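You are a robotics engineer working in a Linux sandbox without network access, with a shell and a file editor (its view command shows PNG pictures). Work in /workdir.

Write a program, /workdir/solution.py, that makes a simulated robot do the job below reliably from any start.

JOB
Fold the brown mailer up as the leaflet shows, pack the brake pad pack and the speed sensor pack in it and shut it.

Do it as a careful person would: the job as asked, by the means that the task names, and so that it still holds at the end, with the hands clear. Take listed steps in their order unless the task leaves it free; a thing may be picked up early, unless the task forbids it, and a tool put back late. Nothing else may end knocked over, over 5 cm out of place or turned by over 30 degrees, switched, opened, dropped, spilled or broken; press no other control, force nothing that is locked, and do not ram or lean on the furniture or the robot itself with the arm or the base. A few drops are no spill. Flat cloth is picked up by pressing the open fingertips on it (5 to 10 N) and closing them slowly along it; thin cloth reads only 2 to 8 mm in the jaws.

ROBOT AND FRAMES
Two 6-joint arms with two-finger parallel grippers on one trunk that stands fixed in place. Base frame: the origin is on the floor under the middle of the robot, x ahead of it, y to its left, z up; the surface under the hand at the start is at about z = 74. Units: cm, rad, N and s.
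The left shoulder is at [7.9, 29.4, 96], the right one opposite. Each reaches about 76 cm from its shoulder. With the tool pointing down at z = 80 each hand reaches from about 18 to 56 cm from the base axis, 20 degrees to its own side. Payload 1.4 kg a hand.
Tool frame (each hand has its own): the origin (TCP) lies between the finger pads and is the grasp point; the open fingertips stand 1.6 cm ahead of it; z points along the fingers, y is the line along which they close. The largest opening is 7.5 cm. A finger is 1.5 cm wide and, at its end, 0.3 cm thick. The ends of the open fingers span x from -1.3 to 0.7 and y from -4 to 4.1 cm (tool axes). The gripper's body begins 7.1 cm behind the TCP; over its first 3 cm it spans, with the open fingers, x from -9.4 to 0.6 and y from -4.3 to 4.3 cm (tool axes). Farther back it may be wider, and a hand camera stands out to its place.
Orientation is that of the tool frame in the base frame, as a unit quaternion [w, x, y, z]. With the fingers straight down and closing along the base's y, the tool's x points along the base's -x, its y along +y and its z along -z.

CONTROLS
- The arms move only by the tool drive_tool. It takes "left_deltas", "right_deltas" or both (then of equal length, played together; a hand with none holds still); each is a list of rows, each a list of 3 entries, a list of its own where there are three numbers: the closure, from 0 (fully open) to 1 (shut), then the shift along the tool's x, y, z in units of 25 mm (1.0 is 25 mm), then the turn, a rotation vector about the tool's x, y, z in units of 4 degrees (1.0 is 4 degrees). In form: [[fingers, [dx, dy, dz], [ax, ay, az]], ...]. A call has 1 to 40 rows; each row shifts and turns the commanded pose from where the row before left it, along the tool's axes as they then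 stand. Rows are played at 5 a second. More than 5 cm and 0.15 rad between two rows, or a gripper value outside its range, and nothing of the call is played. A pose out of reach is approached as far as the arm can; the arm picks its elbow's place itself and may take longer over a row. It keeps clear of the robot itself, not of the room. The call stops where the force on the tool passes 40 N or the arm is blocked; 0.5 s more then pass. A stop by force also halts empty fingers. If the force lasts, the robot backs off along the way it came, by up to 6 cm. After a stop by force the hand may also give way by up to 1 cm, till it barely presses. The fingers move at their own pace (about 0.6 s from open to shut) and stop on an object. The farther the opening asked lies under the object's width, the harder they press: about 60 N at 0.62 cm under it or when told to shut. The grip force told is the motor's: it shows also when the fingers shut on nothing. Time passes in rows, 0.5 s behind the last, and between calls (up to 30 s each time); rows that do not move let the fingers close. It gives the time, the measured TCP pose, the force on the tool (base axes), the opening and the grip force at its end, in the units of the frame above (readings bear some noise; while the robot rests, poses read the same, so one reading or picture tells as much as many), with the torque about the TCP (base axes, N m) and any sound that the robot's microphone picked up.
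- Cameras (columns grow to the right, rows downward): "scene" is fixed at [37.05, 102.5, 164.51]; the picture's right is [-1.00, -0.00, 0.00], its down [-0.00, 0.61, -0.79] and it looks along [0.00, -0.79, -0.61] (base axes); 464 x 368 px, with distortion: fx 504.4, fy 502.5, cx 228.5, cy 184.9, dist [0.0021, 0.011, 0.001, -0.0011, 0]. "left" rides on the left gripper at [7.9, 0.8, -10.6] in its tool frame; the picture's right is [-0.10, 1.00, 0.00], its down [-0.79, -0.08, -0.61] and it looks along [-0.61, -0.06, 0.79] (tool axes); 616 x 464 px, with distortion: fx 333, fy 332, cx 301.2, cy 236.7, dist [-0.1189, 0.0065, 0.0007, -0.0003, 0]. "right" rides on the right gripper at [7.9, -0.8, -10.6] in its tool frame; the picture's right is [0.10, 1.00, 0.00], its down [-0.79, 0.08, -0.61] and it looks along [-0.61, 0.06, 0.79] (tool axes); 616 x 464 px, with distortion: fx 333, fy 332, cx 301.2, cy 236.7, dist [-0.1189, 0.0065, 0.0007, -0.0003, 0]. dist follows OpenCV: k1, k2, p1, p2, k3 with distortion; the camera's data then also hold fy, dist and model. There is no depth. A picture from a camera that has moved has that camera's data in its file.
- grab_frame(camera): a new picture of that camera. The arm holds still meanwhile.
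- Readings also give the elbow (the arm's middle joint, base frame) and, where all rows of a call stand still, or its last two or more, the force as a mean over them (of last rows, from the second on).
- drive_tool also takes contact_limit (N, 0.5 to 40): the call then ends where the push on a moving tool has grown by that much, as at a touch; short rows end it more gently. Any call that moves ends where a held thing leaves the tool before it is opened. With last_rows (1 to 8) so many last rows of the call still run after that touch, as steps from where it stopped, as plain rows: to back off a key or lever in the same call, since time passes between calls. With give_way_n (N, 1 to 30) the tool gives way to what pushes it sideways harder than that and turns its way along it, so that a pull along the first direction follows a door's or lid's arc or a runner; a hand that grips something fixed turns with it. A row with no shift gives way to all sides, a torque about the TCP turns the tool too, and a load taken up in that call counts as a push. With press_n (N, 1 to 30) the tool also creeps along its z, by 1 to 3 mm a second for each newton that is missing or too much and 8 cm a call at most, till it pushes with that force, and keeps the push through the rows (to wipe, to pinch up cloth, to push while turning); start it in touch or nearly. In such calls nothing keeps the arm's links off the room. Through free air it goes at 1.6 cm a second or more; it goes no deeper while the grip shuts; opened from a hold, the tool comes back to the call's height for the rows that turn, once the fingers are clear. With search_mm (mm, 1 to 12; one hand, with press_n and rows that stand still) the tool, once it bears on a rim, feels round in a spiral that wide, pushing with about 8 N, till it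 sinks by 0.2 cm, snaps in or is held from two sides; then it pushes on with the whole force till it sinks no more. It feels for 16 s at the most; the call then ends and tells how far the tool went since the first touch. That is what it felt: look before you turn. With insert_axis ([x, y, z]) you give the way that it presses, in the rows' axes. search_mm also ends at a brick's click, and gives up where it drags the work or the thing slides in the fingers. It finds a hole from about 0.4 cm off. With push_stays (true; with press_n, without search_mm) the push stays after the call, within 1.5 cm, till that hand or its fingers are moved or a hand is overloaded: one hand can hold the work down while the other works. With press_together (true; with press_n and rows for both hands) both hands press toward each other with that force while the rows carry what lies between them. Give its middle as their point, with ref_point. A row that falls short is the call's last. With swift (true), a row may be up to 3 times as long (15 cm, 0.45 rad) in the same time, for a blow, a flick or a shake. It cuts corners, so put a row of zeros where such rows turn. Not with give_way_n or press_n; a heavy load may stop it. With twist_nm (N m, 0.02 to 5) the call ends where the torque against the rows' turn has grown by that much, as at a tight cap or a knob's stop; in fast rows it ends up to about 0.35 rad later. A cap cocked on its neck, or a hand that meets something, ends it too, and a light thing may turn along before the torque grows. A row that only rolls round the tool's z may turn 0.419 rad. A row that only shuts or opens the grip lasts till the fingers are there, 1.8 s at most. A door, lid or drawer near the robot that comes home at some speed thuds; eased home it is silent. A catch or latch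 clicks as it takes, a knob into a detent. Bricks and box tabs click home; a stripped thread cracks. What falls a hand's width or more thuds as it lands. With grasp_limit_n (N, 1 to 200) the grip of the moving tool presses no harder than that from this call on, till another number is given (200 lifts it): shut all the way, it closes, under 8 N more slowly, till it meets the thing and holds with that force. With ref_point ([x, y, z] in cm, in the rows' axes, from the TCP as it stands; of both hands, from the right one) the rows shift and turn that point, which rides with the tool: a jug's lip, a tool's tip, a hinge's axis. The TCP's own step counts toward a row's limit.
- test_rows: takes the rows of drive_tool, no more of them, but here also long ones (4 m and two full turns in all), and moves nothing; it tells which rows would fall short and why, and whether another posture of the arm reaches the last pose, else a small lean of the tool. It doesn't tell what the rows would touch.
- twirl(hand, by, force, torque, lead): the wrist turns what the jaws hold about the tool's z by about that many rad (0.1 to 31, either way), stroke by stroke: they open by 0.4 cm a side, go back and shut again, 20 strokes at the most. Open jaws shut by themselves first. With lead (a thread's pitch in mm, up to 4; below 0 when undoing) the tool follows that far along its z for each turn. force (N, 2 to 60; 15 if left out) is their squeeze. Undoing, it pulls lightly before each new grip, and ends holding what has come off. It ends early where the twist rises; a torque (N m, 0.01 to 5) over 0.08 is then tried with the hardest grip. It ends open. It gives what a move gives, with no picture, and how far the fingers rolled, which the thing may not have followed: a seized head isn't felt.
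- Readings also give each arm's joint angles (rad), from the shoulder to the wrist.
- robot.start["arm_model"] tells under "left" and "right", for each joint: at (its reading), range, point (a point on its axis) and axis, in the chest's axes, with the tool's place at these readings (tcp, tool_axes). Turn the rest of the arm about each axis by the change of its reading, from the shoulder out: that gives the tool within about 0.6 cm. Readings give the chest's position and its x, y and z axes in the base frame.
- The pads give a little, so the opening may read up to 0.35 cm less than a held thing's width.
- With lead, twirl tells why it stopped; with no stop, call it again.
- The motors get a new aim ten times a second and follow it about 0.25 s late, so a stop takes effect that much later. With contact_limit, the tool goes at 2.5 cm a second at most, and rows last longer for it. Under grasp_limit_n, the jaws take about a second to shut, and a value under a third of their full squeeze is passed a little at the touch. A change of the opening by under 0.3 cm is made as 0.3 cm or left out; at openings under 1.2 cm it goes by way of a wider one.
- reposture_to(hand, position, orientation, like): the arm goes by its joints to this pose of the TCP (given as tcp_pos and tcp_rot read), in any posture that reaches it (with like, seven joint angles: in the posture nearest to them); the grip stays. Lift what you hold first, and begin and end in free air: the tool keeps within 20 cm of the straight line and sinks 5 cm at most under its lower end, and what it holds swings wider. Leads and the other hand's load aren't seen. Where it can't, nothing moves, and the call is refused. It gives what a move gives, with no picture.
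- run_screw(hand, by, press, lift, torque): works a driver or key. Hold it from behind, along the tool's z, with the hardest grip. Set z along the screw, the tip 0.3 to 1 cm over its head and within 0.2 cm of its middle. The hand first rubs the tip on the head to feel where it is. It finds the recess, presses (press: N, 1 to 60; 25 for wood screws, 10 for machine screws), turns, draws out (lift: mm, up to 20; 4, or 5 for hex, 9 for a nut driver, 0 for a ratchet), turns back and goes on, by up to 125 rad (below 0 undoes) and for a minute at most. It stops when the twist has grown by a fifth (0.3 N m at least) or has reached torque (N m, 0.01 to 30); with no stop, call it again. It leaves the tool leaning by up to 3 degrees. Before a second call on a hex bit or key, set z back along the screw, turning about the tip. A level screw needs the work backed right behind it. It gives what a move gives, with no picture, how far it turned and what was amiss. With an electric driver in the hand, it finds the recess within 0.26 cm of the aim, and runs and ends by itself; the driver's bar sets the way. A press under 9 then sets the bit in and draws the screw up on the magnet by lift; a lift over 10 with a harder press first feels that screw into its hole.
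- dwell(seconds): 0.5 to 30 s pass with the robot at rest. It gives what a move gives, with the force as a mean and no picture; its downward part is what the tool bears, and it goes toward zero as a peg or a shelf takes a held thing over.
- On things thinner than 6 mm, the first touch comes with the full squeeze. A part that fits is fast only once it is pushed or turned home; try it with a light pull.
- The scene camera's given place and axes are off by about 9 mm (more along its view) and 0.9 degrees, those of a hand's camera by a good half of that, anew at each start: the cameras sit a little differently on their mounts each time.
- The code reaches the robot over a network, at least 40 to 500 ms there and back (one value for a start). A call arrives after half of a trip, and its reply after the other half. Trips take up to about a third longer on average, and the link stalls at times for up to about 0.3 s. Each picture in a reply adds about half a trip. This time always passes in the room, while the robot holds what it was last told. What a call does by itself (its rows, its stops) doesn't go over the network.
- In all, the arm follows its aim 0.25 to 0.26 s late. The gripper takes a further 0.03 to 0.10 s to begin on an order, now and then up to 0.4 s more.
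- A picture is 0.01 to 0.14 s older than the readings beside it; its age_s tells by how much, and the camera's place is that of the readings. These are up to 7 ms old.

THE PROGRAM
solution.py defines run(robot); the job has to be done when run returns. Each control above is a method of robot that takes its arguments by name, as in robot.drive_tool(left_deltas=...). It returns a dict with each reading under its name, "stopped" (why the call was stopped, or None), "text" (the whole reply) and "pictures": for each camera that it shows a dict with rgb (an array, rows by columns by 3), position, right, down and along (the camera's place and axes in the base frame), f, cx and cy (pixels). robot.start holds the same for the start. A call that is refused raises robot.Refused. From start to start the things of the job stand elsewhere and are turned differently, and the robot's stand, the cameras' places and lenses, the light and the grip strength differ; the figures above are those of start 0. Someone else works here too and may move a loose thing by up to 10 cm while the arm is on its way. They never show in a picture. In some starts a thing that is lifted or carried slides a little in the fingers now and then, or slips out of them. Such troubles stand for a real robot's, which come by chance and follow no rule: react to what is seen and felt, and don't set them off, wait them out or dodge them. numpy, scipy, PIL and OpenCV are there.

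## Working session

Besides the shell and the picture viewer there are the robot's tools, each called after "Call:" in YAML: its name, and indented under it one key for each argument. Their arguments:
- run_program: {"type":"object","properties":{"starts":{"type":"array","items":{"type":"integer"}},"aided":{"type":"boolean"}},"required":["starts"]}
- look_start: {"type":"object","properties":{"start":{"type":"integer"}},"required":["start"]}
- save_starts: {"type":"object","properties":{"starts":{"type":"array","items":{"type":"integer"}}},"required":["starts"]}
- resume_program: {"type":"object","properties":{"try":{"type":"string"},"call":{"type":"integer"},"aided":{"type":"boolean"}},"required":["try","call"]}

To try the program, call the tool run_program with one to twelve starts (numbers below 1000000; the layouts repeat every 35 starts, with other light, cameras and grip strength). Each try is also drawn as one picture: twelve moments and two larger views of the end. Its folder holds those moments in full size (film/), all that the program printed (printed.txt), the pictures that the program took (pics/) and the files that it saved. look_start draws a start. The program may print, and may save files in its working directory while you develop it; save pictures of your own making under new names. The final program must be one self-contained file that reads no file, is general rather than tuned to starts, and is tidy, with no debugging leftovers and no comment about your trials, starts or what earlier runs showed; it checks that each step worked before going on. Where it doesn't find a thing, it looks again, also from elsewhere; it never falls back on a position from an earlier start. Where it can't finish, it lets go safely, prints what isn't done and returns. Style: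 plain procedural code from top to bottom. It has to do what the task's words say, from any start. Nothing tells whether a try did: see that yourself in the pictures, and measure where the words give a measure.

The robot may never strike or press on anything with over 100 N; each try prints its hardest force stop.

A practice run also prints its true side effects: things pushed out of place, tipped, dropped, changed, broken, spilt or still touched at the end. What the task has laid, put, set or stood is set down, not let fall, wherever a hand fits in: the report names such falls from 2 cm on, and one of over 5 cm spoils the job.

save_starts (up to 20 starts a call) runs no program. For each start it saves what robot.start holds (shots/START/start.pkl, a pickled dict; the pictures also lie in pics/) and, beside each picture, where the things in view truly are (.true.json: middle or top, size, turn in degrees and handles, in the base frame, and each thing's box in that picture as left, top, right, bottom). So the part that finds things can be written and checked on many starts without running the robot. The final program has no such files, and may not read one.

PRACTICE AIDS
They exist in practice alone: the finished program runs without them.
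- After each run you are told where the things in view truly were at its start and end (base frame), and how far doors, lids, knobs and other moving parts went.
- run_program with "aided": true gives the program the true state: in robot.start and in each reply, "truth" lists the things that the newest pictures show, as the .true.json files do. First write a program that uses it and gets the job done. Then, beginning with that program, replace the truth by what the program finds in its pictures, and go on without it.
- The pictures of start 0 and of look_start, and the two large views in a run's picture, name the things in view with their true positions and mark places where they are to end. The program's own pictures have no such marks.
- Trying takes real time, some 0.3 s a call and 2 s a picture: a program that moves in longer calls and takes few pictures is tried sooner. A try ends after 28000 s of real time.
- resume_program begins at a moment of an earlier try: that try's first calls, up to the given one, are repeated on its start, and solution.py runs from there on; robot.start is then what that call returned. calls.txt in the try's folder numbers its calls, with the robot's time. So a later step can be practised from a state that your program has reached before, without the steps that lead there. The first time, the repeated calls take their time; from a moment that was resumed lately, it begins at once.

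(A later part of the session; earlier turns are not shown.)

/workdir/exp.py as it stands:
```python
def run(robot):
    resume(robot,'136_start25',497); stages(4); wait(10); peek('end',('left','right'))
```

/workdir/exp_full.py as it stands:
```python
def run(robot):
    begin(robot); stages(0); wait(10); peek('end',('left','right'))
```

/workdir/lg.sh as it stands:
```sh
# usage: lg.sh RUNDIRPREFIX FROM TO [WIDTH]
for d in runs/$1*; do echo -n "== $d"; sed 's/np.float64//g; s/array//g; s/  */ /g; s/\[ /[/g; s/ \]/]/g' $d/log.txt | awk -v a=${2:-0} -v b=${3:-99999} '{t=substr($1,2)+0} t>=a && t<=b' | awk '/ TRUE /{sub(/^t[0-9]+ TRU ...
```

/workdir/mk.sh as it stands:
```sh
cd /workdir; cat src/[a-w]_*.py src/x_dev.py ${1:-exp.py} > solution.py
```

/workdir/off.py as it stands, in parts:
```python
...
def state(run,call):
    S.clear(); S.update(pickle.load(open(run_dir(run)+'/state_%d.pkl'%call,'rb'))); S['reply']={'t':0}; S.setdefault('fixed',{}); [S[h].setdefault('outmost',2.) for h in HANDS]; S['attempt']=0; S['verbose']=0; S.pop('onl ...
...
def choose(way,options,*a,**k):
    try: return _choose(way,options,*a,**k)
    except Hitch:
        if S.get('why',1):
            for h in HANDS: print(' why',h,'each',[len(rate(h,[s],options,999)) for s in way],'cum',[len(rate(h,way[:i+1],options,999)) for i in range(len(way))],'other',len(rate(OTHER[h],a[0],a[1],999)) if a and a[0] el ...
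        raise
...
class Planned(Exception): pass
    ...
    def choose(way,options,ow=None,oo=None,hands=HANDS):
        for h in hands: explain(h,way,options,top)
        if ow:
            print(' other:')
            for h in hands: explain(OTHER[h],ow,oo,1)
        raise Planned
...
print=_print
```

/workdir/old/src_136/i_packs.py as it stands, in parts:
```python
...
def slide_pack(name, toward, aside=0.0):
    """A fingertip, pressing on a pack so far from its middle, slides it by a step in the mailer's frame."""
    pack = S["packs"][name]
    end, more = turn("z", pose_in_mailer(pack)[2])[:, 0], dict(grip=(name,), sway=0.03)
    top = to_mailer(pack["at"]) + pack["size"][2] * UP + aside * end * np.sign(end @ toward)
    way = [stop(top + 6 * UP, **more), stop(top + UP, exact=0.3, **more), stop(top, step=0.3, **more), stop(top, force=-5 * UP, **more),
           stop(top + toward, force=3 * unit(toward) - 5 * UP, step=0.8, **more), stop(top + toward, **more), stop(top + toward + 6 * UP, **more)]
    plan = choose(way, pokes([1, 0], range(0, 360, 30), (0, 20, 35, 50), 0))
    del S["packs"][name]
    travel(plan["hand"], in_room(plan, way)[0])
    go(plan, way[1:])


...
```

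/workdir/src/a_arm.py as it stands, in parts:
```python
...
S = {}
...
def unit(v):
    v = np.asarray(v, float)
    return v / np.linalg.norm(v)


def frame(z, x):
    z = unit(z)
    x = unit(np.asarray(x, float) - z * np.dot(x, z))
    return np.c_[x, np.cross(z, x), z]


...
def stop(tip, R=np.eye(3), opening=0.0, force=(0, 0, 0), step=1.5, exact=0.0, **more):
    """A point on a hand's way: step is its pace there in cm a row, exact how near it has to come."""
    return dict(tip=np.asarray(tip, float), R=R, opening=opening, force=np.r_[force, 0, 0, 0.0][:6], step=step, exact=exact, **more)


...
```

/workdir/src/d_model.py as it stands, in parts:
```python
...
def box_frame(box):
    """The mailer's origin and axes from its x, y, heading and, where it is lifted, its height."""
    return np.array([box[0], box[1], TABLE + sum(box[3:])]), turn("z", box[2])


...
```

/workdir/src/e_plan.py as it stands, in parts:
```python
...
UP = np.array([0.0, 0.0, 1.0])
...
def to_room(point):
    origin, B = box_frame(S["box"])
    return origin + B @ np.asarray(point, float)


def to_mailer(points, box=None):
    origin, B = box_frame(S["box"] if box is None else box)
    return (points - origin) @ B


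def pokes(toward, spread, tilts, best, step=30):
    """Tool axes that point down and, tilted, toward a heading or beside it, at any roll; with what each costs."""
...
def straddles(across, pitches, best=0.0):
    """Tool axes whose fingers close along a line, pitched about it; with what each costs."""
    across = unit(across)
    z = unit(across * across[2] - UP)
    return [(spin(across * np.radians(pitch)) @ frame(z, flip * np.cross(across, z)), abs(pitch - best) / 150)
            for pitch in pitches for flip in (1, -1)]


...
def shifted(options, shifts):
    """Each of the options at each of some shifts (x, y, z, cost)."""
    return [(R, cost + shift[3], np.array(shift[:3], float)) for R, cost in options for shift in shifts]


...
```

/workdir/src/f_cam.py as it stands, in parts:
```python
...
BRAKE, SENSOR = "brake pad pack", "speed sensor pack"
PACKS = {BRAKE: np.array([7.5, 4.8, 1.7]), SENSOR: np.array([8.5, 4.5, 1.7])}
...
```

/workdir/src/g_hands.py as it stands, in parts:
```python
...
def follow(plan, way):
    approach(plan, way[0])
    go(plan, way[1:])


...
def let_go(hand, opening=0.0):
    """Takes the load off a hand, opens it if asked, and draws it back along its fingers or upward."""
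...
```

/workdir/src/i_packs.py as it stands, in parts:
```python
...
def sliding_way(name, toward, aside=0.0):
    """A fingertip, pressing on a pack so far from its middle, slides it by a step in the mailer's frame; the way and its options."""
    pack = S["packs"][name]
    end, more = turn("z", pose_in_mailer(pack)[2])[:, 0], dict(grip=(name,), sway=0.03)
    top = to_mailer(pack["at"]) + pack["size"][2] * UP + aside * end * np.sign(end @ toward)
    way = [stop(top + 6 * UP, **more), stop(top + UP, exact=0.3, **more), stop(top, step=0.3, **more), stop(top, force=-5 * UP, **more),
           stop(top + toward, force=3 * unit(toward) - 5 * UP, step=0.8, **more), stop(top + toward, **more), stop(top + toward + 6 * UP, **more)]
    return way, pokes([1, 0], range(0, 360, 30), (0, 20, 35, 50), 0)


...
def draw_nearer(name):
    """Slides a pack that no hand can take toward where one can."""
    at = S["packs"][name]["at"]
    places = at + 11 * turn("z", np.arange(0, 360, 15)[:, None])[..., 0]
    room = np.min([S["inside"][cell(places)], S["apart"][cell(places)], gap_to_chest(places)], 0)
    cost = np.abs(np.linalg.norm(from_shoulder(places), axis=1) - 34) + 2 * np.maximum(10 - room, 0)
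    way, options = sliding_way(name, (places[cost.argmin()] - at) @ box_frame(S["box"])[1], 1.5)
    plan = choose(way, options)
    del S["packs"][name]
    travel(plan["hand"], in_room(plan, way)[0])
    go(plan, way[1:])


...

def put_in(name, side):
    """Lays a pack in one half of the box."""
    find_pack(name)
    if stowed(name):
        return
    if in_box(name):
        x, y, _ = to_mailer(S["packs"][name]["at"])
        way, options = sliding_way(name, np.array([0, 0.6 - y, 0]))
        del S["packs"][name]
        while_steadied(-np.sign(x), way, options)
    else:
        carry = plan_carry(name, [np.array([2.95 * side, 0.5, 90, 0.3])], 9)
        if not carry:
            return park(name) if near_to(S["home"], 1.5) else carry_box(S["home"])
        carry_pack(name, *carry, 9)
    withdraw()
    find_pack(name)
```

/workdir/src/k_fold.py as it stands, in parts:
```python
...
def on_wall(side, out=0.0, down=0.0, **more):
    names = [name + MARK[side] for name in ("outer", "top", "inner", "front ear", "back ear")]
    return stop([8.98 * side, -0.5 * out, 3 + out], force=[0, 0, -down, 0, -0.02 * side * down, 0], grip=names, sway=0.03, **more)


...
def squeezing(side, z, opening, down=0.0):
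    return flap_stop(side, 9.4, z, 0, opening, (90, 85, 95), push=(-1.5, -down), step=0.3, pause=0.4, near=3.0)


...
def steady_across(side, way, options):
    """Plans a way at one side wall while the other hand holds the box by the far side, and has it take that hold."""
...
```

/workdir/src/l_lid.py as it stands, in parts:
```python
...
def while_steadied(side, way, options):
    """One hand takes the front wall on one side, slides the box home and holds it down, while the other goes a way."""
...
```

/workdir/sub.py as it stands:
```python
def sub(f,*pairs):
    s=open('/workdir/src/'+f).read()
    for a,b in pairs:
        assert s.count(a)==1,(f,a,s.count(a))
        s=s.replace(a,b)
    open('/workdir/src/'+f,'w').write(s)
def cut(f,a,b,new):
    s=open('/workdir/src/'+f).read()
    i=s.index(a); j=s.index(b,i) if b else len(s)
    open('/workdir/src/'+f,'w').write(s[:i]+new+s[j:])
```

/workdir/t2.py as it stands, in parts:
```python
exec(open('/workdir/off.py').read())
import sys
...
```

```bash
cd /workdir; sed -n 116,300p src/k_fold.py
```

```text
def pushing(name, spot, angle, force=0.0, **more):
    """The stop of a closed fingertip on a panel's outer face."""
    s = riding(name, np.r_[spot, -0.35], {name: angle})
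    return stop(s["tip"], force=force * s["R"][:, 2], folds={name: angle}, touch=(name,), **dict(dict(step=1.2), **more))


def overbend_front(side):
    """A fingertip presses the front wall far over, so that it springs back upright."""
    now, spot, out = S["folds"]["front"], [5.0 * side, -9.9], np.array([0, -1.0, 0])
    first, lead = pushing("front", spot, now)["tip"], {"front": max(now, 70)}
    way = [stop(first + 5 * out + 3 * UP, folds=lead), stop(first + 1.2 * out, folds=lead, touch=("front",))]
    way += [pushing("front", spot, a, f, step=0.8, exact=0.3, mend=2.5) for a, f in ((80, 0.5), (100, 1.5), (118, 2.5), (134, 3.5))]
    way += [pushing("front", spot, 150, 5, step=0.8, exact=0.2, mend=2.5), pushing("front", spot, 150, 5, pause=2)]
    way += [pushing("front", spot, a) for a in (135, 115, 98, 84)]
    way.append(stop(way[-1]["tip"] + 5 * out + 2 * UP, folds={"front": 85}))
    spots = [(side * x, y, 0, abs(x - 12) / 30) for x in (8, 12, 14, 17) for y in (0, 3.5)]
    under = [dict(s, under=["base"] + [panel + mark for panel in ("outer", "top", "inner") for mark in "+-"]) for s in way]
    plan = choose([dict(s, sway=0.0) for s in way], pokes(-out, range(-60, 61, 20), (25, 35, 45, 55), 40), holding_way(under), holds(spots))
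    press(plan["other"], 22)
    follow(plan, way)
    S["folds"].update({"front": 85, "front ear+": -8, "front ear-": -8})
    let_go(plan["other"]["hand"])


# ---------------------------------------------------------------- the ears and the side walls

UPRIGHT = 88.0


def hold_stop(front=UPRIGHT, down=12.0, **more):
    return over_front(front, 0, force=-down * UP, **more)


def release():
    """The hand that holds the front wall lets it spring back gently and goes away."""
    hold = S.pop("hold", None)
    if hold:
        rest = hold["rest"]
        go(hold, [hold_stop(rest + 2, 0), over_front(rest + 2, 0, opening=4, pause=0.2), over_front(rest, 6, opening=4)])
        S["folds"]["front"] = rest
    withdraw()


def while_held(way, options, side):
    """Plans a way for one hand while the other holds the front wall upright, and has it take that hold."""
    hold, holding = S.get("hold"), [dict(hold_stop(), folds=s.get("folds", {})) for s in way]
    plan = hold and best_plan(way, options, holding, [(hold["axes"], 0, hold["shift"])], hands=[OTHER[hold["hand"]]])
    if plan and plan["score"] > 0.15:
        dev_plan(plan)
        return plan
    release()
    rest = S["folds"]["front"]
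    choices = shifted(grips([0, 1], range(-40, 41, 10), -25 * side), [(-side * x, 0, 0, (6 - x) / 20) for x in (6, 3)])
    plan = choose(way, options, holding + gripping_front(), choices)
    follow(plan["other"], gripping_front() + [hold_stop(rest), hold_stop()])
    S["hold"] = dict(plan["other"], rest=rest)
    S["folds"]["front"] = UPRIGHT
    return plan


def fold_ear(name):
    """A fingertip pushes an ear round into the box, so far that it springs back square."""
    side, end = (1 if "+" in name else -1), (1 if "back" in name else -1)
    now, spot = S["folds"][name], [12.6 * side, end * (8.5 + np.clip((65 - S["folds"][name.split()[0]]) / 18, 0, 1.2))]

    def at(angle, force=0.0, **more):
        s = pushing(name, spot, angle, force * (0.3 + angle / 230))
        return dict(s, R=turn("z", -side * end * 0.25 * (angle - 90)), **more)

    behind, away = at(now - 38, folds={}, touch=()), np.array([side, 0.4 * end, 0.7])
    way = [dict(behind, tip=behind["tip"] + d * away) for d in (6, 3, 0)] + [at(a, 2.2 + 0.4 * end) for a in np.linspace(now + 10, 160 + 4 * end, 7)]
    way[3]["grip"] = way[4]["grip"] = (name,)
    way[-1]["pause"] = 2.0
    way += [at(125), at(100), at(78, folds={name: 90})]
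    way.append(dict(way[-1], tip=way[-1]["tip"] + [5 * side, 0, 4]))
    follow(while_held(way, pokes([-side, 0], range(-50, 51, 10), (25, 35, 45, 55), 40, 15), side), way)
    S["folds"][name] = 90


def flap_stop(side, x, z, tilt, opening, angles, push=(0, 0), **more):
    """A stop, by its outer fingertip, of a hand that leans out over a side flap and closes across it."""
    R, names = turn("y", tilt * side), [name + MARK[side] for name in ("outer", "top", "inner")]
    folds = dict(zip(names, angles))
    for ear in ("front ear" + MARK[side], "back ear" + MARK[side]):
        folds[ear] = max(S["folds"][ear], angles[0])
        if angles[0] > 80:
            names.append(ear)
    return stop([x * side, 0, z] - R[:, 0] * side * opening / 2, R, opening, [push[0] * side, 0, push[1]], folds=folds, grip=names, **more)


def raise_side(side):
    """The box is lifted for a finger to get under a side flap, which it then swings up."""
    def wedge(x, z, angle, force=0.0, **more):
        a = np.radians(angle)
        return flap_stop(side, x, z, 52, 0, (angle, 0, 0), push=(-force * np.sin(a), force * np.cos(a)), **more)

    under = [wedge(26, 4, 0), wedge(23, 1.2, 0), wedge(18.8, 1.2, 0, exact=0.3)]
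    swing = [wedge(*at, step=1) for at in ((17, 3.2, 35, 2), (14.5, 4, 52, 3), (12, 4.4, 66, 4))]
    swing += [wedge(10.2, 4.6, 83, 5, step=1, pause=2), wedge(12, 4.4, 66), wedge(15, 4, 52), wedge(23, 5, 50)]
    plan = while_held(under + swing, straddles([1, 0, 0], range(-40, 41, 10)), side)
    follow(plan, under[:2])
    go(S["hold"], [hold_stop(down=0), hold_stop(down=0, box=np.r_[S["box"], 4.5])])
    go(plan, under[2:])
    go(S["hold"], [hold_stop(down=0, exact=0.15), hold_stop()])
    go(plan, swing)
    S["folds"]["outer" + MARK[side]] = 45


def on_ear(side, back, out=0.0, down=0.0, **more):
    name = "back ear" + MARK[side]
    return riding(name, [side * (11.2 + out), 7.9 + out, MID], {"back": back}, force=[0, 0, -down, 0, -0.035 * side * down, 0],
                  grip=(name,), sway=0.03, **more)


def on_wall(side, out=0.0, down=0.0, **more):
    names = [name + MARK[side] for name in ("outer", "top", "inner", "front ear", "back ear")]
    return stop([8.98 * side, -0.5 * out, 3 + out], force=[0, 0, -down, 0, -0.02 * side * down, 0], grip=names, sway=0.03, **more)


def rolled(side):
    return S["folds"]["top" + MARK[side]] + S["folds"]["inner" + MARK[side]] > 165 and S["folds"]["outer" + MARK[side]] > 83


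def squeezing(side, z, opening, down=0.0):
    return flap_stop(side, 9.4, z, 0, opening, (90, 85, 95), push=(-1.5, -down), step=0.3, pause=0.4, near=3.0)


def leading(side, angle, opening, push=0.0):
    """The inner fingertip stays on one spot of a side flap while it swings up."""
    a, tilt = np.radians(angle), np.radians(58)
    x, z = 9.45 + 9.8 * np.cos(a) + opening * np.cos(tilt), 9.8 * np.sin(a) - opening * np.sin(tilt)
    folds = [max(angle + 8, S["folds"]["outer" + MARK[side]])] + [S["folds"][name + MARK[side]] for name in ("top", "inner")]
    return flap_stop(side, x, z, 58, opening, folds, push=(-push, 0), step=0.8)


def seat_tabs(plan, side):
    """The rolled wall is stroked downward under a light pinch, until its tabs click into their slots."""
    for gap, first in ((1.0, 1.0), (0.92, 0.5), (0.9, 0.9), (1.0, 0.5), (0.85, 0.85), (0.95, 0.95)):
        for way in ([(3.0, first, 0)], [(0.9, gap, 4)], [(0.9, gap, 8)], [(1.1, gap, 0), (1.1, 1.4, 0), (3.0, 1.4, 0)]):
            if not S["clicks"]:
                go(plan, [squeezing(side, *at) for at in way])
    let_go(plan["hand"], 3.0)


def steady_across(side, way, options):
    """Plans a way at one side wall while the other hand holds the box by the far side, and has it take that hold."""
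    back = S["folds"]["back"]
    if rolled(-side):
        reach = [on_wall(-side, 6, opening=4), on_wall(-side, opening=4, exact=0.15), on_wall(-side, rows=4, pause=0.2)]
        held, choices = [on_wall(-side, down=14)] * 2, options
    else:
        reach = [on_ear(-side, back, 5.5, opening=3), on_ear(-side, back, opening=3, exact=0.15), on_ear(-side, back, rows=4, pause=0.2)]
        held = [on_ear(-side, angle, down=down) for angle, down in ((back, 6), (max(back, 79), 12), (87, 12))]
        choices = shifted(grips([0, -1], [side * p for p in range(25, 61, 5)], side * 30), [(0, 0, 0, 0)])
    plan = choose([dict(s, folds=dict(s["folds"], back=max(back, 88)), sway=0.1) for s in way], options, held[-1:] * len(way) + reach, choices)
    follow(plan["other"], reach + held[:-1])
    S["folds"].update(held[-2].get("folds", {}))
    return plan, held[-1:]


def roll_side(side):
    """One finger pushes the outer wall upright while the other takes the inner wall over its top and down."""
    release()
    flap = [name + MARK[side] for name in ("outer", "top", "inner")]
    if rolled(side):
        lead = [flap_stop(side, 11.1, z, 0, 4.5, (90, 85, 95), exact=exact) for z, exact in ((9, 0), (7, 0.2))]
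        roll = [flap_stop(side, 11.1, 3.0, 0, 4.5, (90, 85, 95), step=1, near=2.0)]
    else:
        first = leading(side, S["folds"][flap[0]] - 17, 2.0)
        lead = [dict(first, tip=first["tip"] + [6 * side, 0, 2]), first]
        lead += [leading(side, *at) for at in ((45, 4, 0.5), (60, 5.5, 1), (75, 6.6, 1.5), (88, 7.2, 2)) if at[0] > S["folds"][flap[0]] - 10]
        roll = [flap_stop(side, x, z, tilt, w, angles, push=(-f, -d), step=0.8, exact=0.3, mend=2.0, near=3.0) for x, z, tilt, w, angles, f, d in (
            (11.3, 3.3, 58, 7, (90, 20, 12), 1, 0), (9.7, 3.0, 57, 6.5, (90, 35, 20), 1.5, 0.5), (9.6, 3.0, 45, 5.8, (90, 60, 20), 2, 1),
            (9.6, 3.0, 32, 5.1, (90, 85, 20), 2.5, 1), (9.55, 2.8, 16, 4.3, (90, 95, 35), 2.5, 1), (9.5, 2.3, 2, 3.3, (90, 95, 55), 2.5, 1))]
    options = shifted(straddles([1, 0, 0], range(-45, 46, 5), 40), [(0, y, 0, (0.5 - y) / 15) for y in (0.5, 0, -1)])
    plan, upright = steady_across(side, lead + roll + [squeezing(side, 1.5, 1.7, 12)], options)
    follow(plan, lead)
    go(plan["other"], upright)
    go(plan, roll)
    S["clicks"] = 0
    go(plan, [squeezing(side, z, w, down) for z, w, down in ((2.4, 2.5, 0), (2.7, 1.9, -2), (3.0, 1.4, -3))])
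    seat_tabs(plan, side)
    let_go(plan["other"]["hand"], 3.5)
    S["folds"].update(zip(flap, (90, 82, 98) if S["clicks"] else (55, 50, 40)), back=87)
```

```bash
cd /workdir; python3 - <<'EOF'
exec(open('/workdir/sub.py').read())
sub('i_packs.py',('''slides it by a step in the mailer's frame; the way and its options."""''','''slides it by a step in the mailer's frame."""'''),
('''dict(grip=(name,), sway=0.03)
    top =''','''dict(grip=(name,), sway=0.03, folds={})
    top ='''),
('''    way = [stop(top + 6 * UP, **more), stop(top + UP, exact=0.3, **more), stop(top, step=0.3, **more), stop(top, force=-5 * UP, **more),
           stop(top + toward, force=3 * unit(toward) - 5 * UP, step=0.8, **more), stop(top + toward, **more), stop(top + toward + 6 * UP, **more)]
    return way, pokes([1, 0], range(0, 360, 30), (0, 20, 35, 50), 0)
''','''    return [stop(top + 6 * UP, **more), stop(top + UP, exact=0.3, **more), stop(top, step=0.3, **more), stop(top, force=-5 * UP, **more),
            stop(top + toward, force=3 * unit(toward) - 5 * UP, step=0.8, **more), stop(top + toward, **more), stop(top + toward + 6 * UP, **more)]
'''),
('''    way, options = sliding_way(name, (places[cost.argmin()] - at) @ box_frame(S["box"])[1], 1.5)
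    plan = choose(way, options)
''','''    way = sliding_way(name, (places[cost.argmin()] - at) @ box_frame(S["box"])[1], 1.5)
    plan = choose(way, pokes([1, 0], range(0, 360, 30), (0, 20, 35, 50), 0))
'''),
('''        x, y, _ = to_mailer(S["packs"][name]["at"])
        way, options = sliding_way(name, np.array([0, 0.6 - y, 0]))
        del S["packs"][name]
        while_steadied(-np.sign(x), way, options)
''','''        push_back(name)
'''),
('''def put_in(name, side):''','''def push_back(name):
    """Slides a pack in the box away from the front wall, while the other hand holds the box."""
    x, y, _ = to_mailer(S["packs"][name]["at"])
    way = sliding_way(name, np.array([0, 0.6 - y, 0]))
    del S["packs"][name]
    plan, _ = steady_across(1 if x > 0 else -1, way, straddles([1, 0, 0], range(-45, 46, 5)))
    follow(plan, way)
    let_go(plan["other"]["hand"], 3.5)


def put_in(name, side):'''))
EOF
cat > t.py <<'EOF'
exec(open('/workdir/off.py').read())
for x,y in ((2.3,-1.3),(-3,-1.5),(0.5,-1.3),(5,-1.3)):
    state('136_start25',497)
    name=SENSOR
    S['packs'][name]=dict(at=to_room([x,y,0.1]),yaw=S['box'][2]+90,size=PACKS[name]); S['true']=copy.deepcopy(S['packs'])
    try: put_in(name,1)
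    except Hitch as e: print(e)
EOF
python3 t.py; sh mk.sh
```

```text
 why left each [4, 5, 3, 3, 3, 3, 2] cum [4, 4, 2, 2, 1, 1, 0] other 4
 why right each [4, 5, 3, 3, 3, 3, 2] cum [4, 4, 2, 2, 1, 1, 0] other 4
the hands find no room for this
 why left each [4, 5, 3, 3, 3, 3, 2] cum [4, 4, 2, 2, 1, 1, 0] other 4
 why right each [4, 5, 3, 3, 3, 3, 2] cum [4, 4, 2, 2, 1, 1, 0] other 4
the hands find no room for this
 why left each [4, 5, 3, 3, 3, 3, 2] cum [4, 4, 2, 2, 1, 1, 0] other 4
 why right each [4, 5, 3, 3, 3, 3, 2] cum [4, 4, 2, 2, 1, 1, 0] other 4
the hands find no room for this
 why left each [4, 5, 3, 3, 3, 3, 2] cum [4, 4, 2, 2, 1, 1, 0] other 4
 why right each [4, 5, 3, 3, 3, 3, 2] cum [4, 4, 2, 2, 1, 1, 0] other 4
the hands find no room for this
```

```bash
cd /workdir; python3 - <<'EOF'
exec(open('/workdir/sub.py').read())
sub('k_fold.py',('''back=max(back, 88)), sway=0.1) for s in way]''','''back=max(back, 88))) for s in way]'''),
('''        held, choices = [on_wall(-side, down=14)] * 2, options''','''        held, choices = [on_wall(-side, down=14)] * 2, astride_wall()'''),
('''    options = shifted(straddles([1, 0, 0], range(-45, 46, 5), 40), [(0, y, 0, (0.5 - y) / 15) for y in (0.5, 0, -1)])
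    plan, upright = steady_across(side, lead + roll + [squeezing(side, 1.5, 1.7, 12)], options)''','''    plan, upright = steady_across(side, lead + roll + [squeezing(side, 1.5, 1.7, 12)], astride_wall())'''),
('''def steady_across(''','''def astride_wall():
    return shifted(straddles([1, 0, 0], range(-45, 46, 5), 40), [(0, y, 0, (0.5 - y) / 15) for y in (0.5, 0, -1)])


def steady_across('''))
sub('i_packs.py',('straddles([1, 0, 0], range(-45, 46, 5)))\n    follow','pokes([0, 1], range(-90, 91, 15), (0, 10, 20, 30, 40), 15, 15))\n    follow'))
EOF
python3 t.py; sh mk.sh
```

```text
t0 plan right 0.57 [0. 0. 0.] tilt40 az120 | [0.  0.5 0. ] tilt40 az90
t8 travel right 79 -0.12
t0 plan left 0.32 [0. 0. 0.] tilt40 az60 | [0.  0.5 0. ] tilt40 az90
t9 travel left 79 -0.04
t0 plan right 0.17 [0. 0. 0.] tilt40 az120 | [0.  0.5 0. ] tilt40 az90
t0 plan right 0.10 [0. 0. 0.] tilt30 az90 | [0.  0.5 0. ] tilt40 az90
```

```bash
cd /workdir; python3 - <<'EOF'
exec(open('/workdir/sub.py').read())
sub('i_packs.py',('np.array([0, 0.6 - y, 0]))','np.array([0, 0.6 - y, 0]), 1.2)'))
EOF
python3 t.py; sh mk.sh
```

```text
 why left each [316, 205, 145, 145, 74, 74, 171] cum [316, 196, 135, 135, 57, 57, 50] other 12
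 why right each [355, 206, 153, 153, 85, 85, 206] cum [355, 198, 143, 143, 64, 64, 56] other 12
the hands find no room for this
t0 plan left 0.13 [0. 0. 0.] tilt40 az30 | [0.  0.5 0. ] tilt40 az90
t9 travel left 79 -0.04
 why left each [328, 204, 153, 153, 83, 83, 177] cum [328, 197, 143, 143, 64, 64, 55] other 12
 why right each [325, 197, 151, 151, 83, 83, 181] cum [325, 190, 140, 140, 62, 62, 53] other 12
the hands find no room for this
t0 plan right 0.26 [0. 0. 0.] tilt40 az90 | [0.  0.5 0. ] tilt40 az90
```

Call:
resume_program:
  try: "136_start25"
  call: 497
  aided: true

```text
start 25: the program ran to its end; ended at 1490 s after 232 calls; force stops 0; side effects: none; picture: runs/137_start25/film.png
truly, at the start (base frame, cm): brown mailer middle [33.7, 7.6, 74.1], turned -118.0 degrees; brake pad pack middle [45.3, 33.5, 74.8], turned -168.0 degrees; brown mailer inside top [34.0, 7.4, 74.3], turned -118.0 degrees; speed sensor pack middle [40.0, -24.5, 74.8], turned -39.0 degrees; brown mailer right wall top middle [26.4, -6.0, 74.1], turned to 0.0 degrees (shut 90.0, open 0.0); brown mailer right outer wall middle [27.9, -3.2, 74.1], turned to -0.0 degrees (shut 90.0, open 0.0); brown mailer right inner wall middle [24.9, -8.9, 74.1], turned to 0.0 degrees (shut 90.0, open 0.0); brown mailer left inner wall middle [42.5, 24.1, 74.1], turned to 0.0 degrees (shut 90.0, open 0.0); brown mailer right back ear middle [35.7, -6.5, 74.1], turned to 0.0 degrees (shut 90.0, open 0.0); brown mailer right front ear middle [20.9, 1.4, 74.1], turned to -0.0 degrees (shut 90.0, open 0.0); brown mailer left wall top middle [41.0, 21.3, 74.1], turned to 0.0 degrees (shut 90.0, open 0.0); brown mailer left front ear middle [31.6, 21.7, 74.1], turned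 to -0.0 degrees (shut 90.0, open 0.0); brown mailer left outer wall middle [39.4, 18.4, 74.1], turned to -0.0 degrees (shut 90.0, open 0.0); brown mailer back wall middle [41.3, 3.6, 74.1], turned to -0.0 degrees (shut 90.0, open 0.0); brown mailer front wall middle [26.2, 11.6, 74.1], turned to 0.0 degrees (shut 90.0, open 0.0); brown mailer right lid wing middle [43.9, -9.5, 74.1], turned to 0.0 degrees (shut 90.0, open 0.0)
truly, at the end (base frame, cm): brown mailer left wall top middle [42.3, 9.5, 80.0], turned to 82.7 degrees (shut 90.0, open 0.0); brown mailer right wall top middle [42.5, -8.6, 80.0], turned to 82.5 degrees (shut 90.0, open 0.0); brown mailer left outer wall middle [42.3, 9.8, 77.1], turned to 89.6 degrees (shut 90.0, open 0.0); brown mailer left lid wing middle [42.3, 8.6, 77.7], turned to 91.8 degrees (shut 90.0, open 0.0); brown mailer left inner wall middle [42.3, 9.1, 77.2], turned to 96.5 degrees (shut 90.0, open 0.0); brown mailer right outer wall middle [42.5, -8.9, 77.1], turned to 89.6 degrees (shut 90.0, open 0.0); brown mailer right lid wing middle [42.5, -7.7, 77.7], turned to 89.5 degrees (shut 90.0, open 0.0); brown mailer right inner wall middle [42.5, -8.2, 77.2], turned to 96.7 degrees (shut 90.0, open 0.0); brown mailer lid middle [42.5, 0.5, 79.8], turned to 90.3 degrees (shut 90.0, open 0.0); brown mailer tuck flap middle [37.0, 0.4, 77.2], turned to 89.3 degrees (shut 90.0, open 0.0); brown mailer front wall middle [36.7, 0.4, 77.0], turned to 89.4 degrees (shut 90.0, open 0.0); brown mailer back wall middle [48.0, 0.5, 77.1], turned to 90.9 degrees (shut 90.0, open 0.0); leaflet middle [75.5, 7.3, 87.3], turned -79.0 degrees
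truly, parts that move: brown mailer right wall top turns from 90 (shut) to 0 (open) degrees: 0 at the start, -1.2 to 98.7 on the way, 82.5 at the end; brown mailer right outer wall turns from 90 (shut) to 0 (open) degrees: -0 at the start, -1 to 90.5 on the way, 89.6 at the end; brown mailer right inner wall turns from 90 (shut) to 0 (open) degrees: 0 at the start, 0 to 99 on the way, 96.7 at the end; brown mailer left inner wall turns from 90 (shut) to 0 (open) degrees: 0 at the start, 0 to 108.9 on the way, 96.5 at the end; brown mailer right back ear turns from 90 (shut) to 0 (open) degrees: 0 at the start, -0.4 to 154.4 on the way, 89.5 at the end; brown mailer right front ear turns from 90 (shut) to 0 (open) degrees: -0 at the start, -11.9 to 168 on the way, 89.5 at the end; brown mailer left wall top turns from 90 (shut) to 0 (open) degrees: 0 at the start, 0 to 99.7 on the way, 82.7 at the end; brown mailer left front ear turns from 90 (shut) to 0 (open) degrees: -0 at the start, -11.9 to 162.5 on the way, 89.5 at the end
```

```bash
cd /workdir; sh lg.sh 137_start25 1050 1200 200
```

```text
== runs/137_start25
t1060 pack brake (([41.1, 3.3, 74.]), -3, (1.7), (0.26)) ([42.2, 3.3, 75.1], 176.0)
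t1060 obs502 lr 0.95 [41. 0.2 -92.7] err[-0.8 0.1 0.8]  M502
t1060 pack speed (([39.7, -2.1, 73.9]), 1, (1.7), (0.42)) ([40.4, -2.3, 75.1], -4.0)
t1060 plan right 0.02 [0. 0. 0.] tilt40 az150 | [0. -1. 0.] tilt45 az90
t1072 obs507 lr 0.92 [41. 0.2 -93.] err[-0.8 0.1 0.5] 
t1094 obs517 r 0.68 [40.7 0.5 -92.7] err[-0.8 0.2 1.1] 
t1126 pack speed (([41.2, -1.1, 73.8]), 4, (1.7), (0.49)) ([41.9, -1.6, 75.1], -3.0)
t1126 obs530 lr 0.92 [40.7 0.4 -92.8] err[-0.8 0. 0.7]  M530
t1126 DONE pack_both front=89 back=90 fe+=90 be+=90 outer+=90 top+=82 inner+=98 fe-=90 be-=90 outer-=90 top-=82 inner-=98 M530
t1126 plan right 0.82 [4. 0. 0.] tilt90 az-130 | [-4. 0. 0.] tilt90 az60
t1138 obs534 lr 0.89 [40.6 0.3 -92.9] err[-0.9 -0. 0.5] 
t1151 obs543 r 0.87 [40.7 -0.2 -89.6] err[-0.9 0. 1.2] 
t1182 obs556 lr 0.92 [40.7 -0.3 -90.9] err[-0.9 -0. 0.7] tuck=29/34  M556
t1182 plan left 1.00 [-4. 0. 0.] tilt0 az0 
t1192 obs559 lr 0.94 [40.7 -0.2 -90.9] err[-0.8 0.1 0.7] tuck=30/34 
```

```bash
cd /workdir; python3 - <<'EOF'
exec(open('/workdir/sub.py').read())
sub('i_packs.py',('np.array([0, 0.6 - y, 0]), 1.2)','np.array([0, 0.6 - y, 0]), (0, -1, 1)[S["attempt"] % 3])'))
EOF
python3 t.py; sh mk.sh exp_full.py
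```

```text
t0 plan right 0.57 [0. 0. 0.] tilt40 az120 | [0.  0.5 0. ] tilt40 az90
t8 travel right 79 -0.12
t0 plan left 0.32 [0. 0. 0.] tilt40 az60 | [0.  0.5 0. ] tilt40 az90
t9 travel left 79 -0.04
t0 plan right 0.17 [0. 0. 0.] tilt40 az120 | [0.  0.5 0. ] tilt40 az90
t0 plan right 0.10 [0. 0. 0.] tilt30 az90 | [0.  0.5 0. ] tilt40 az90
```

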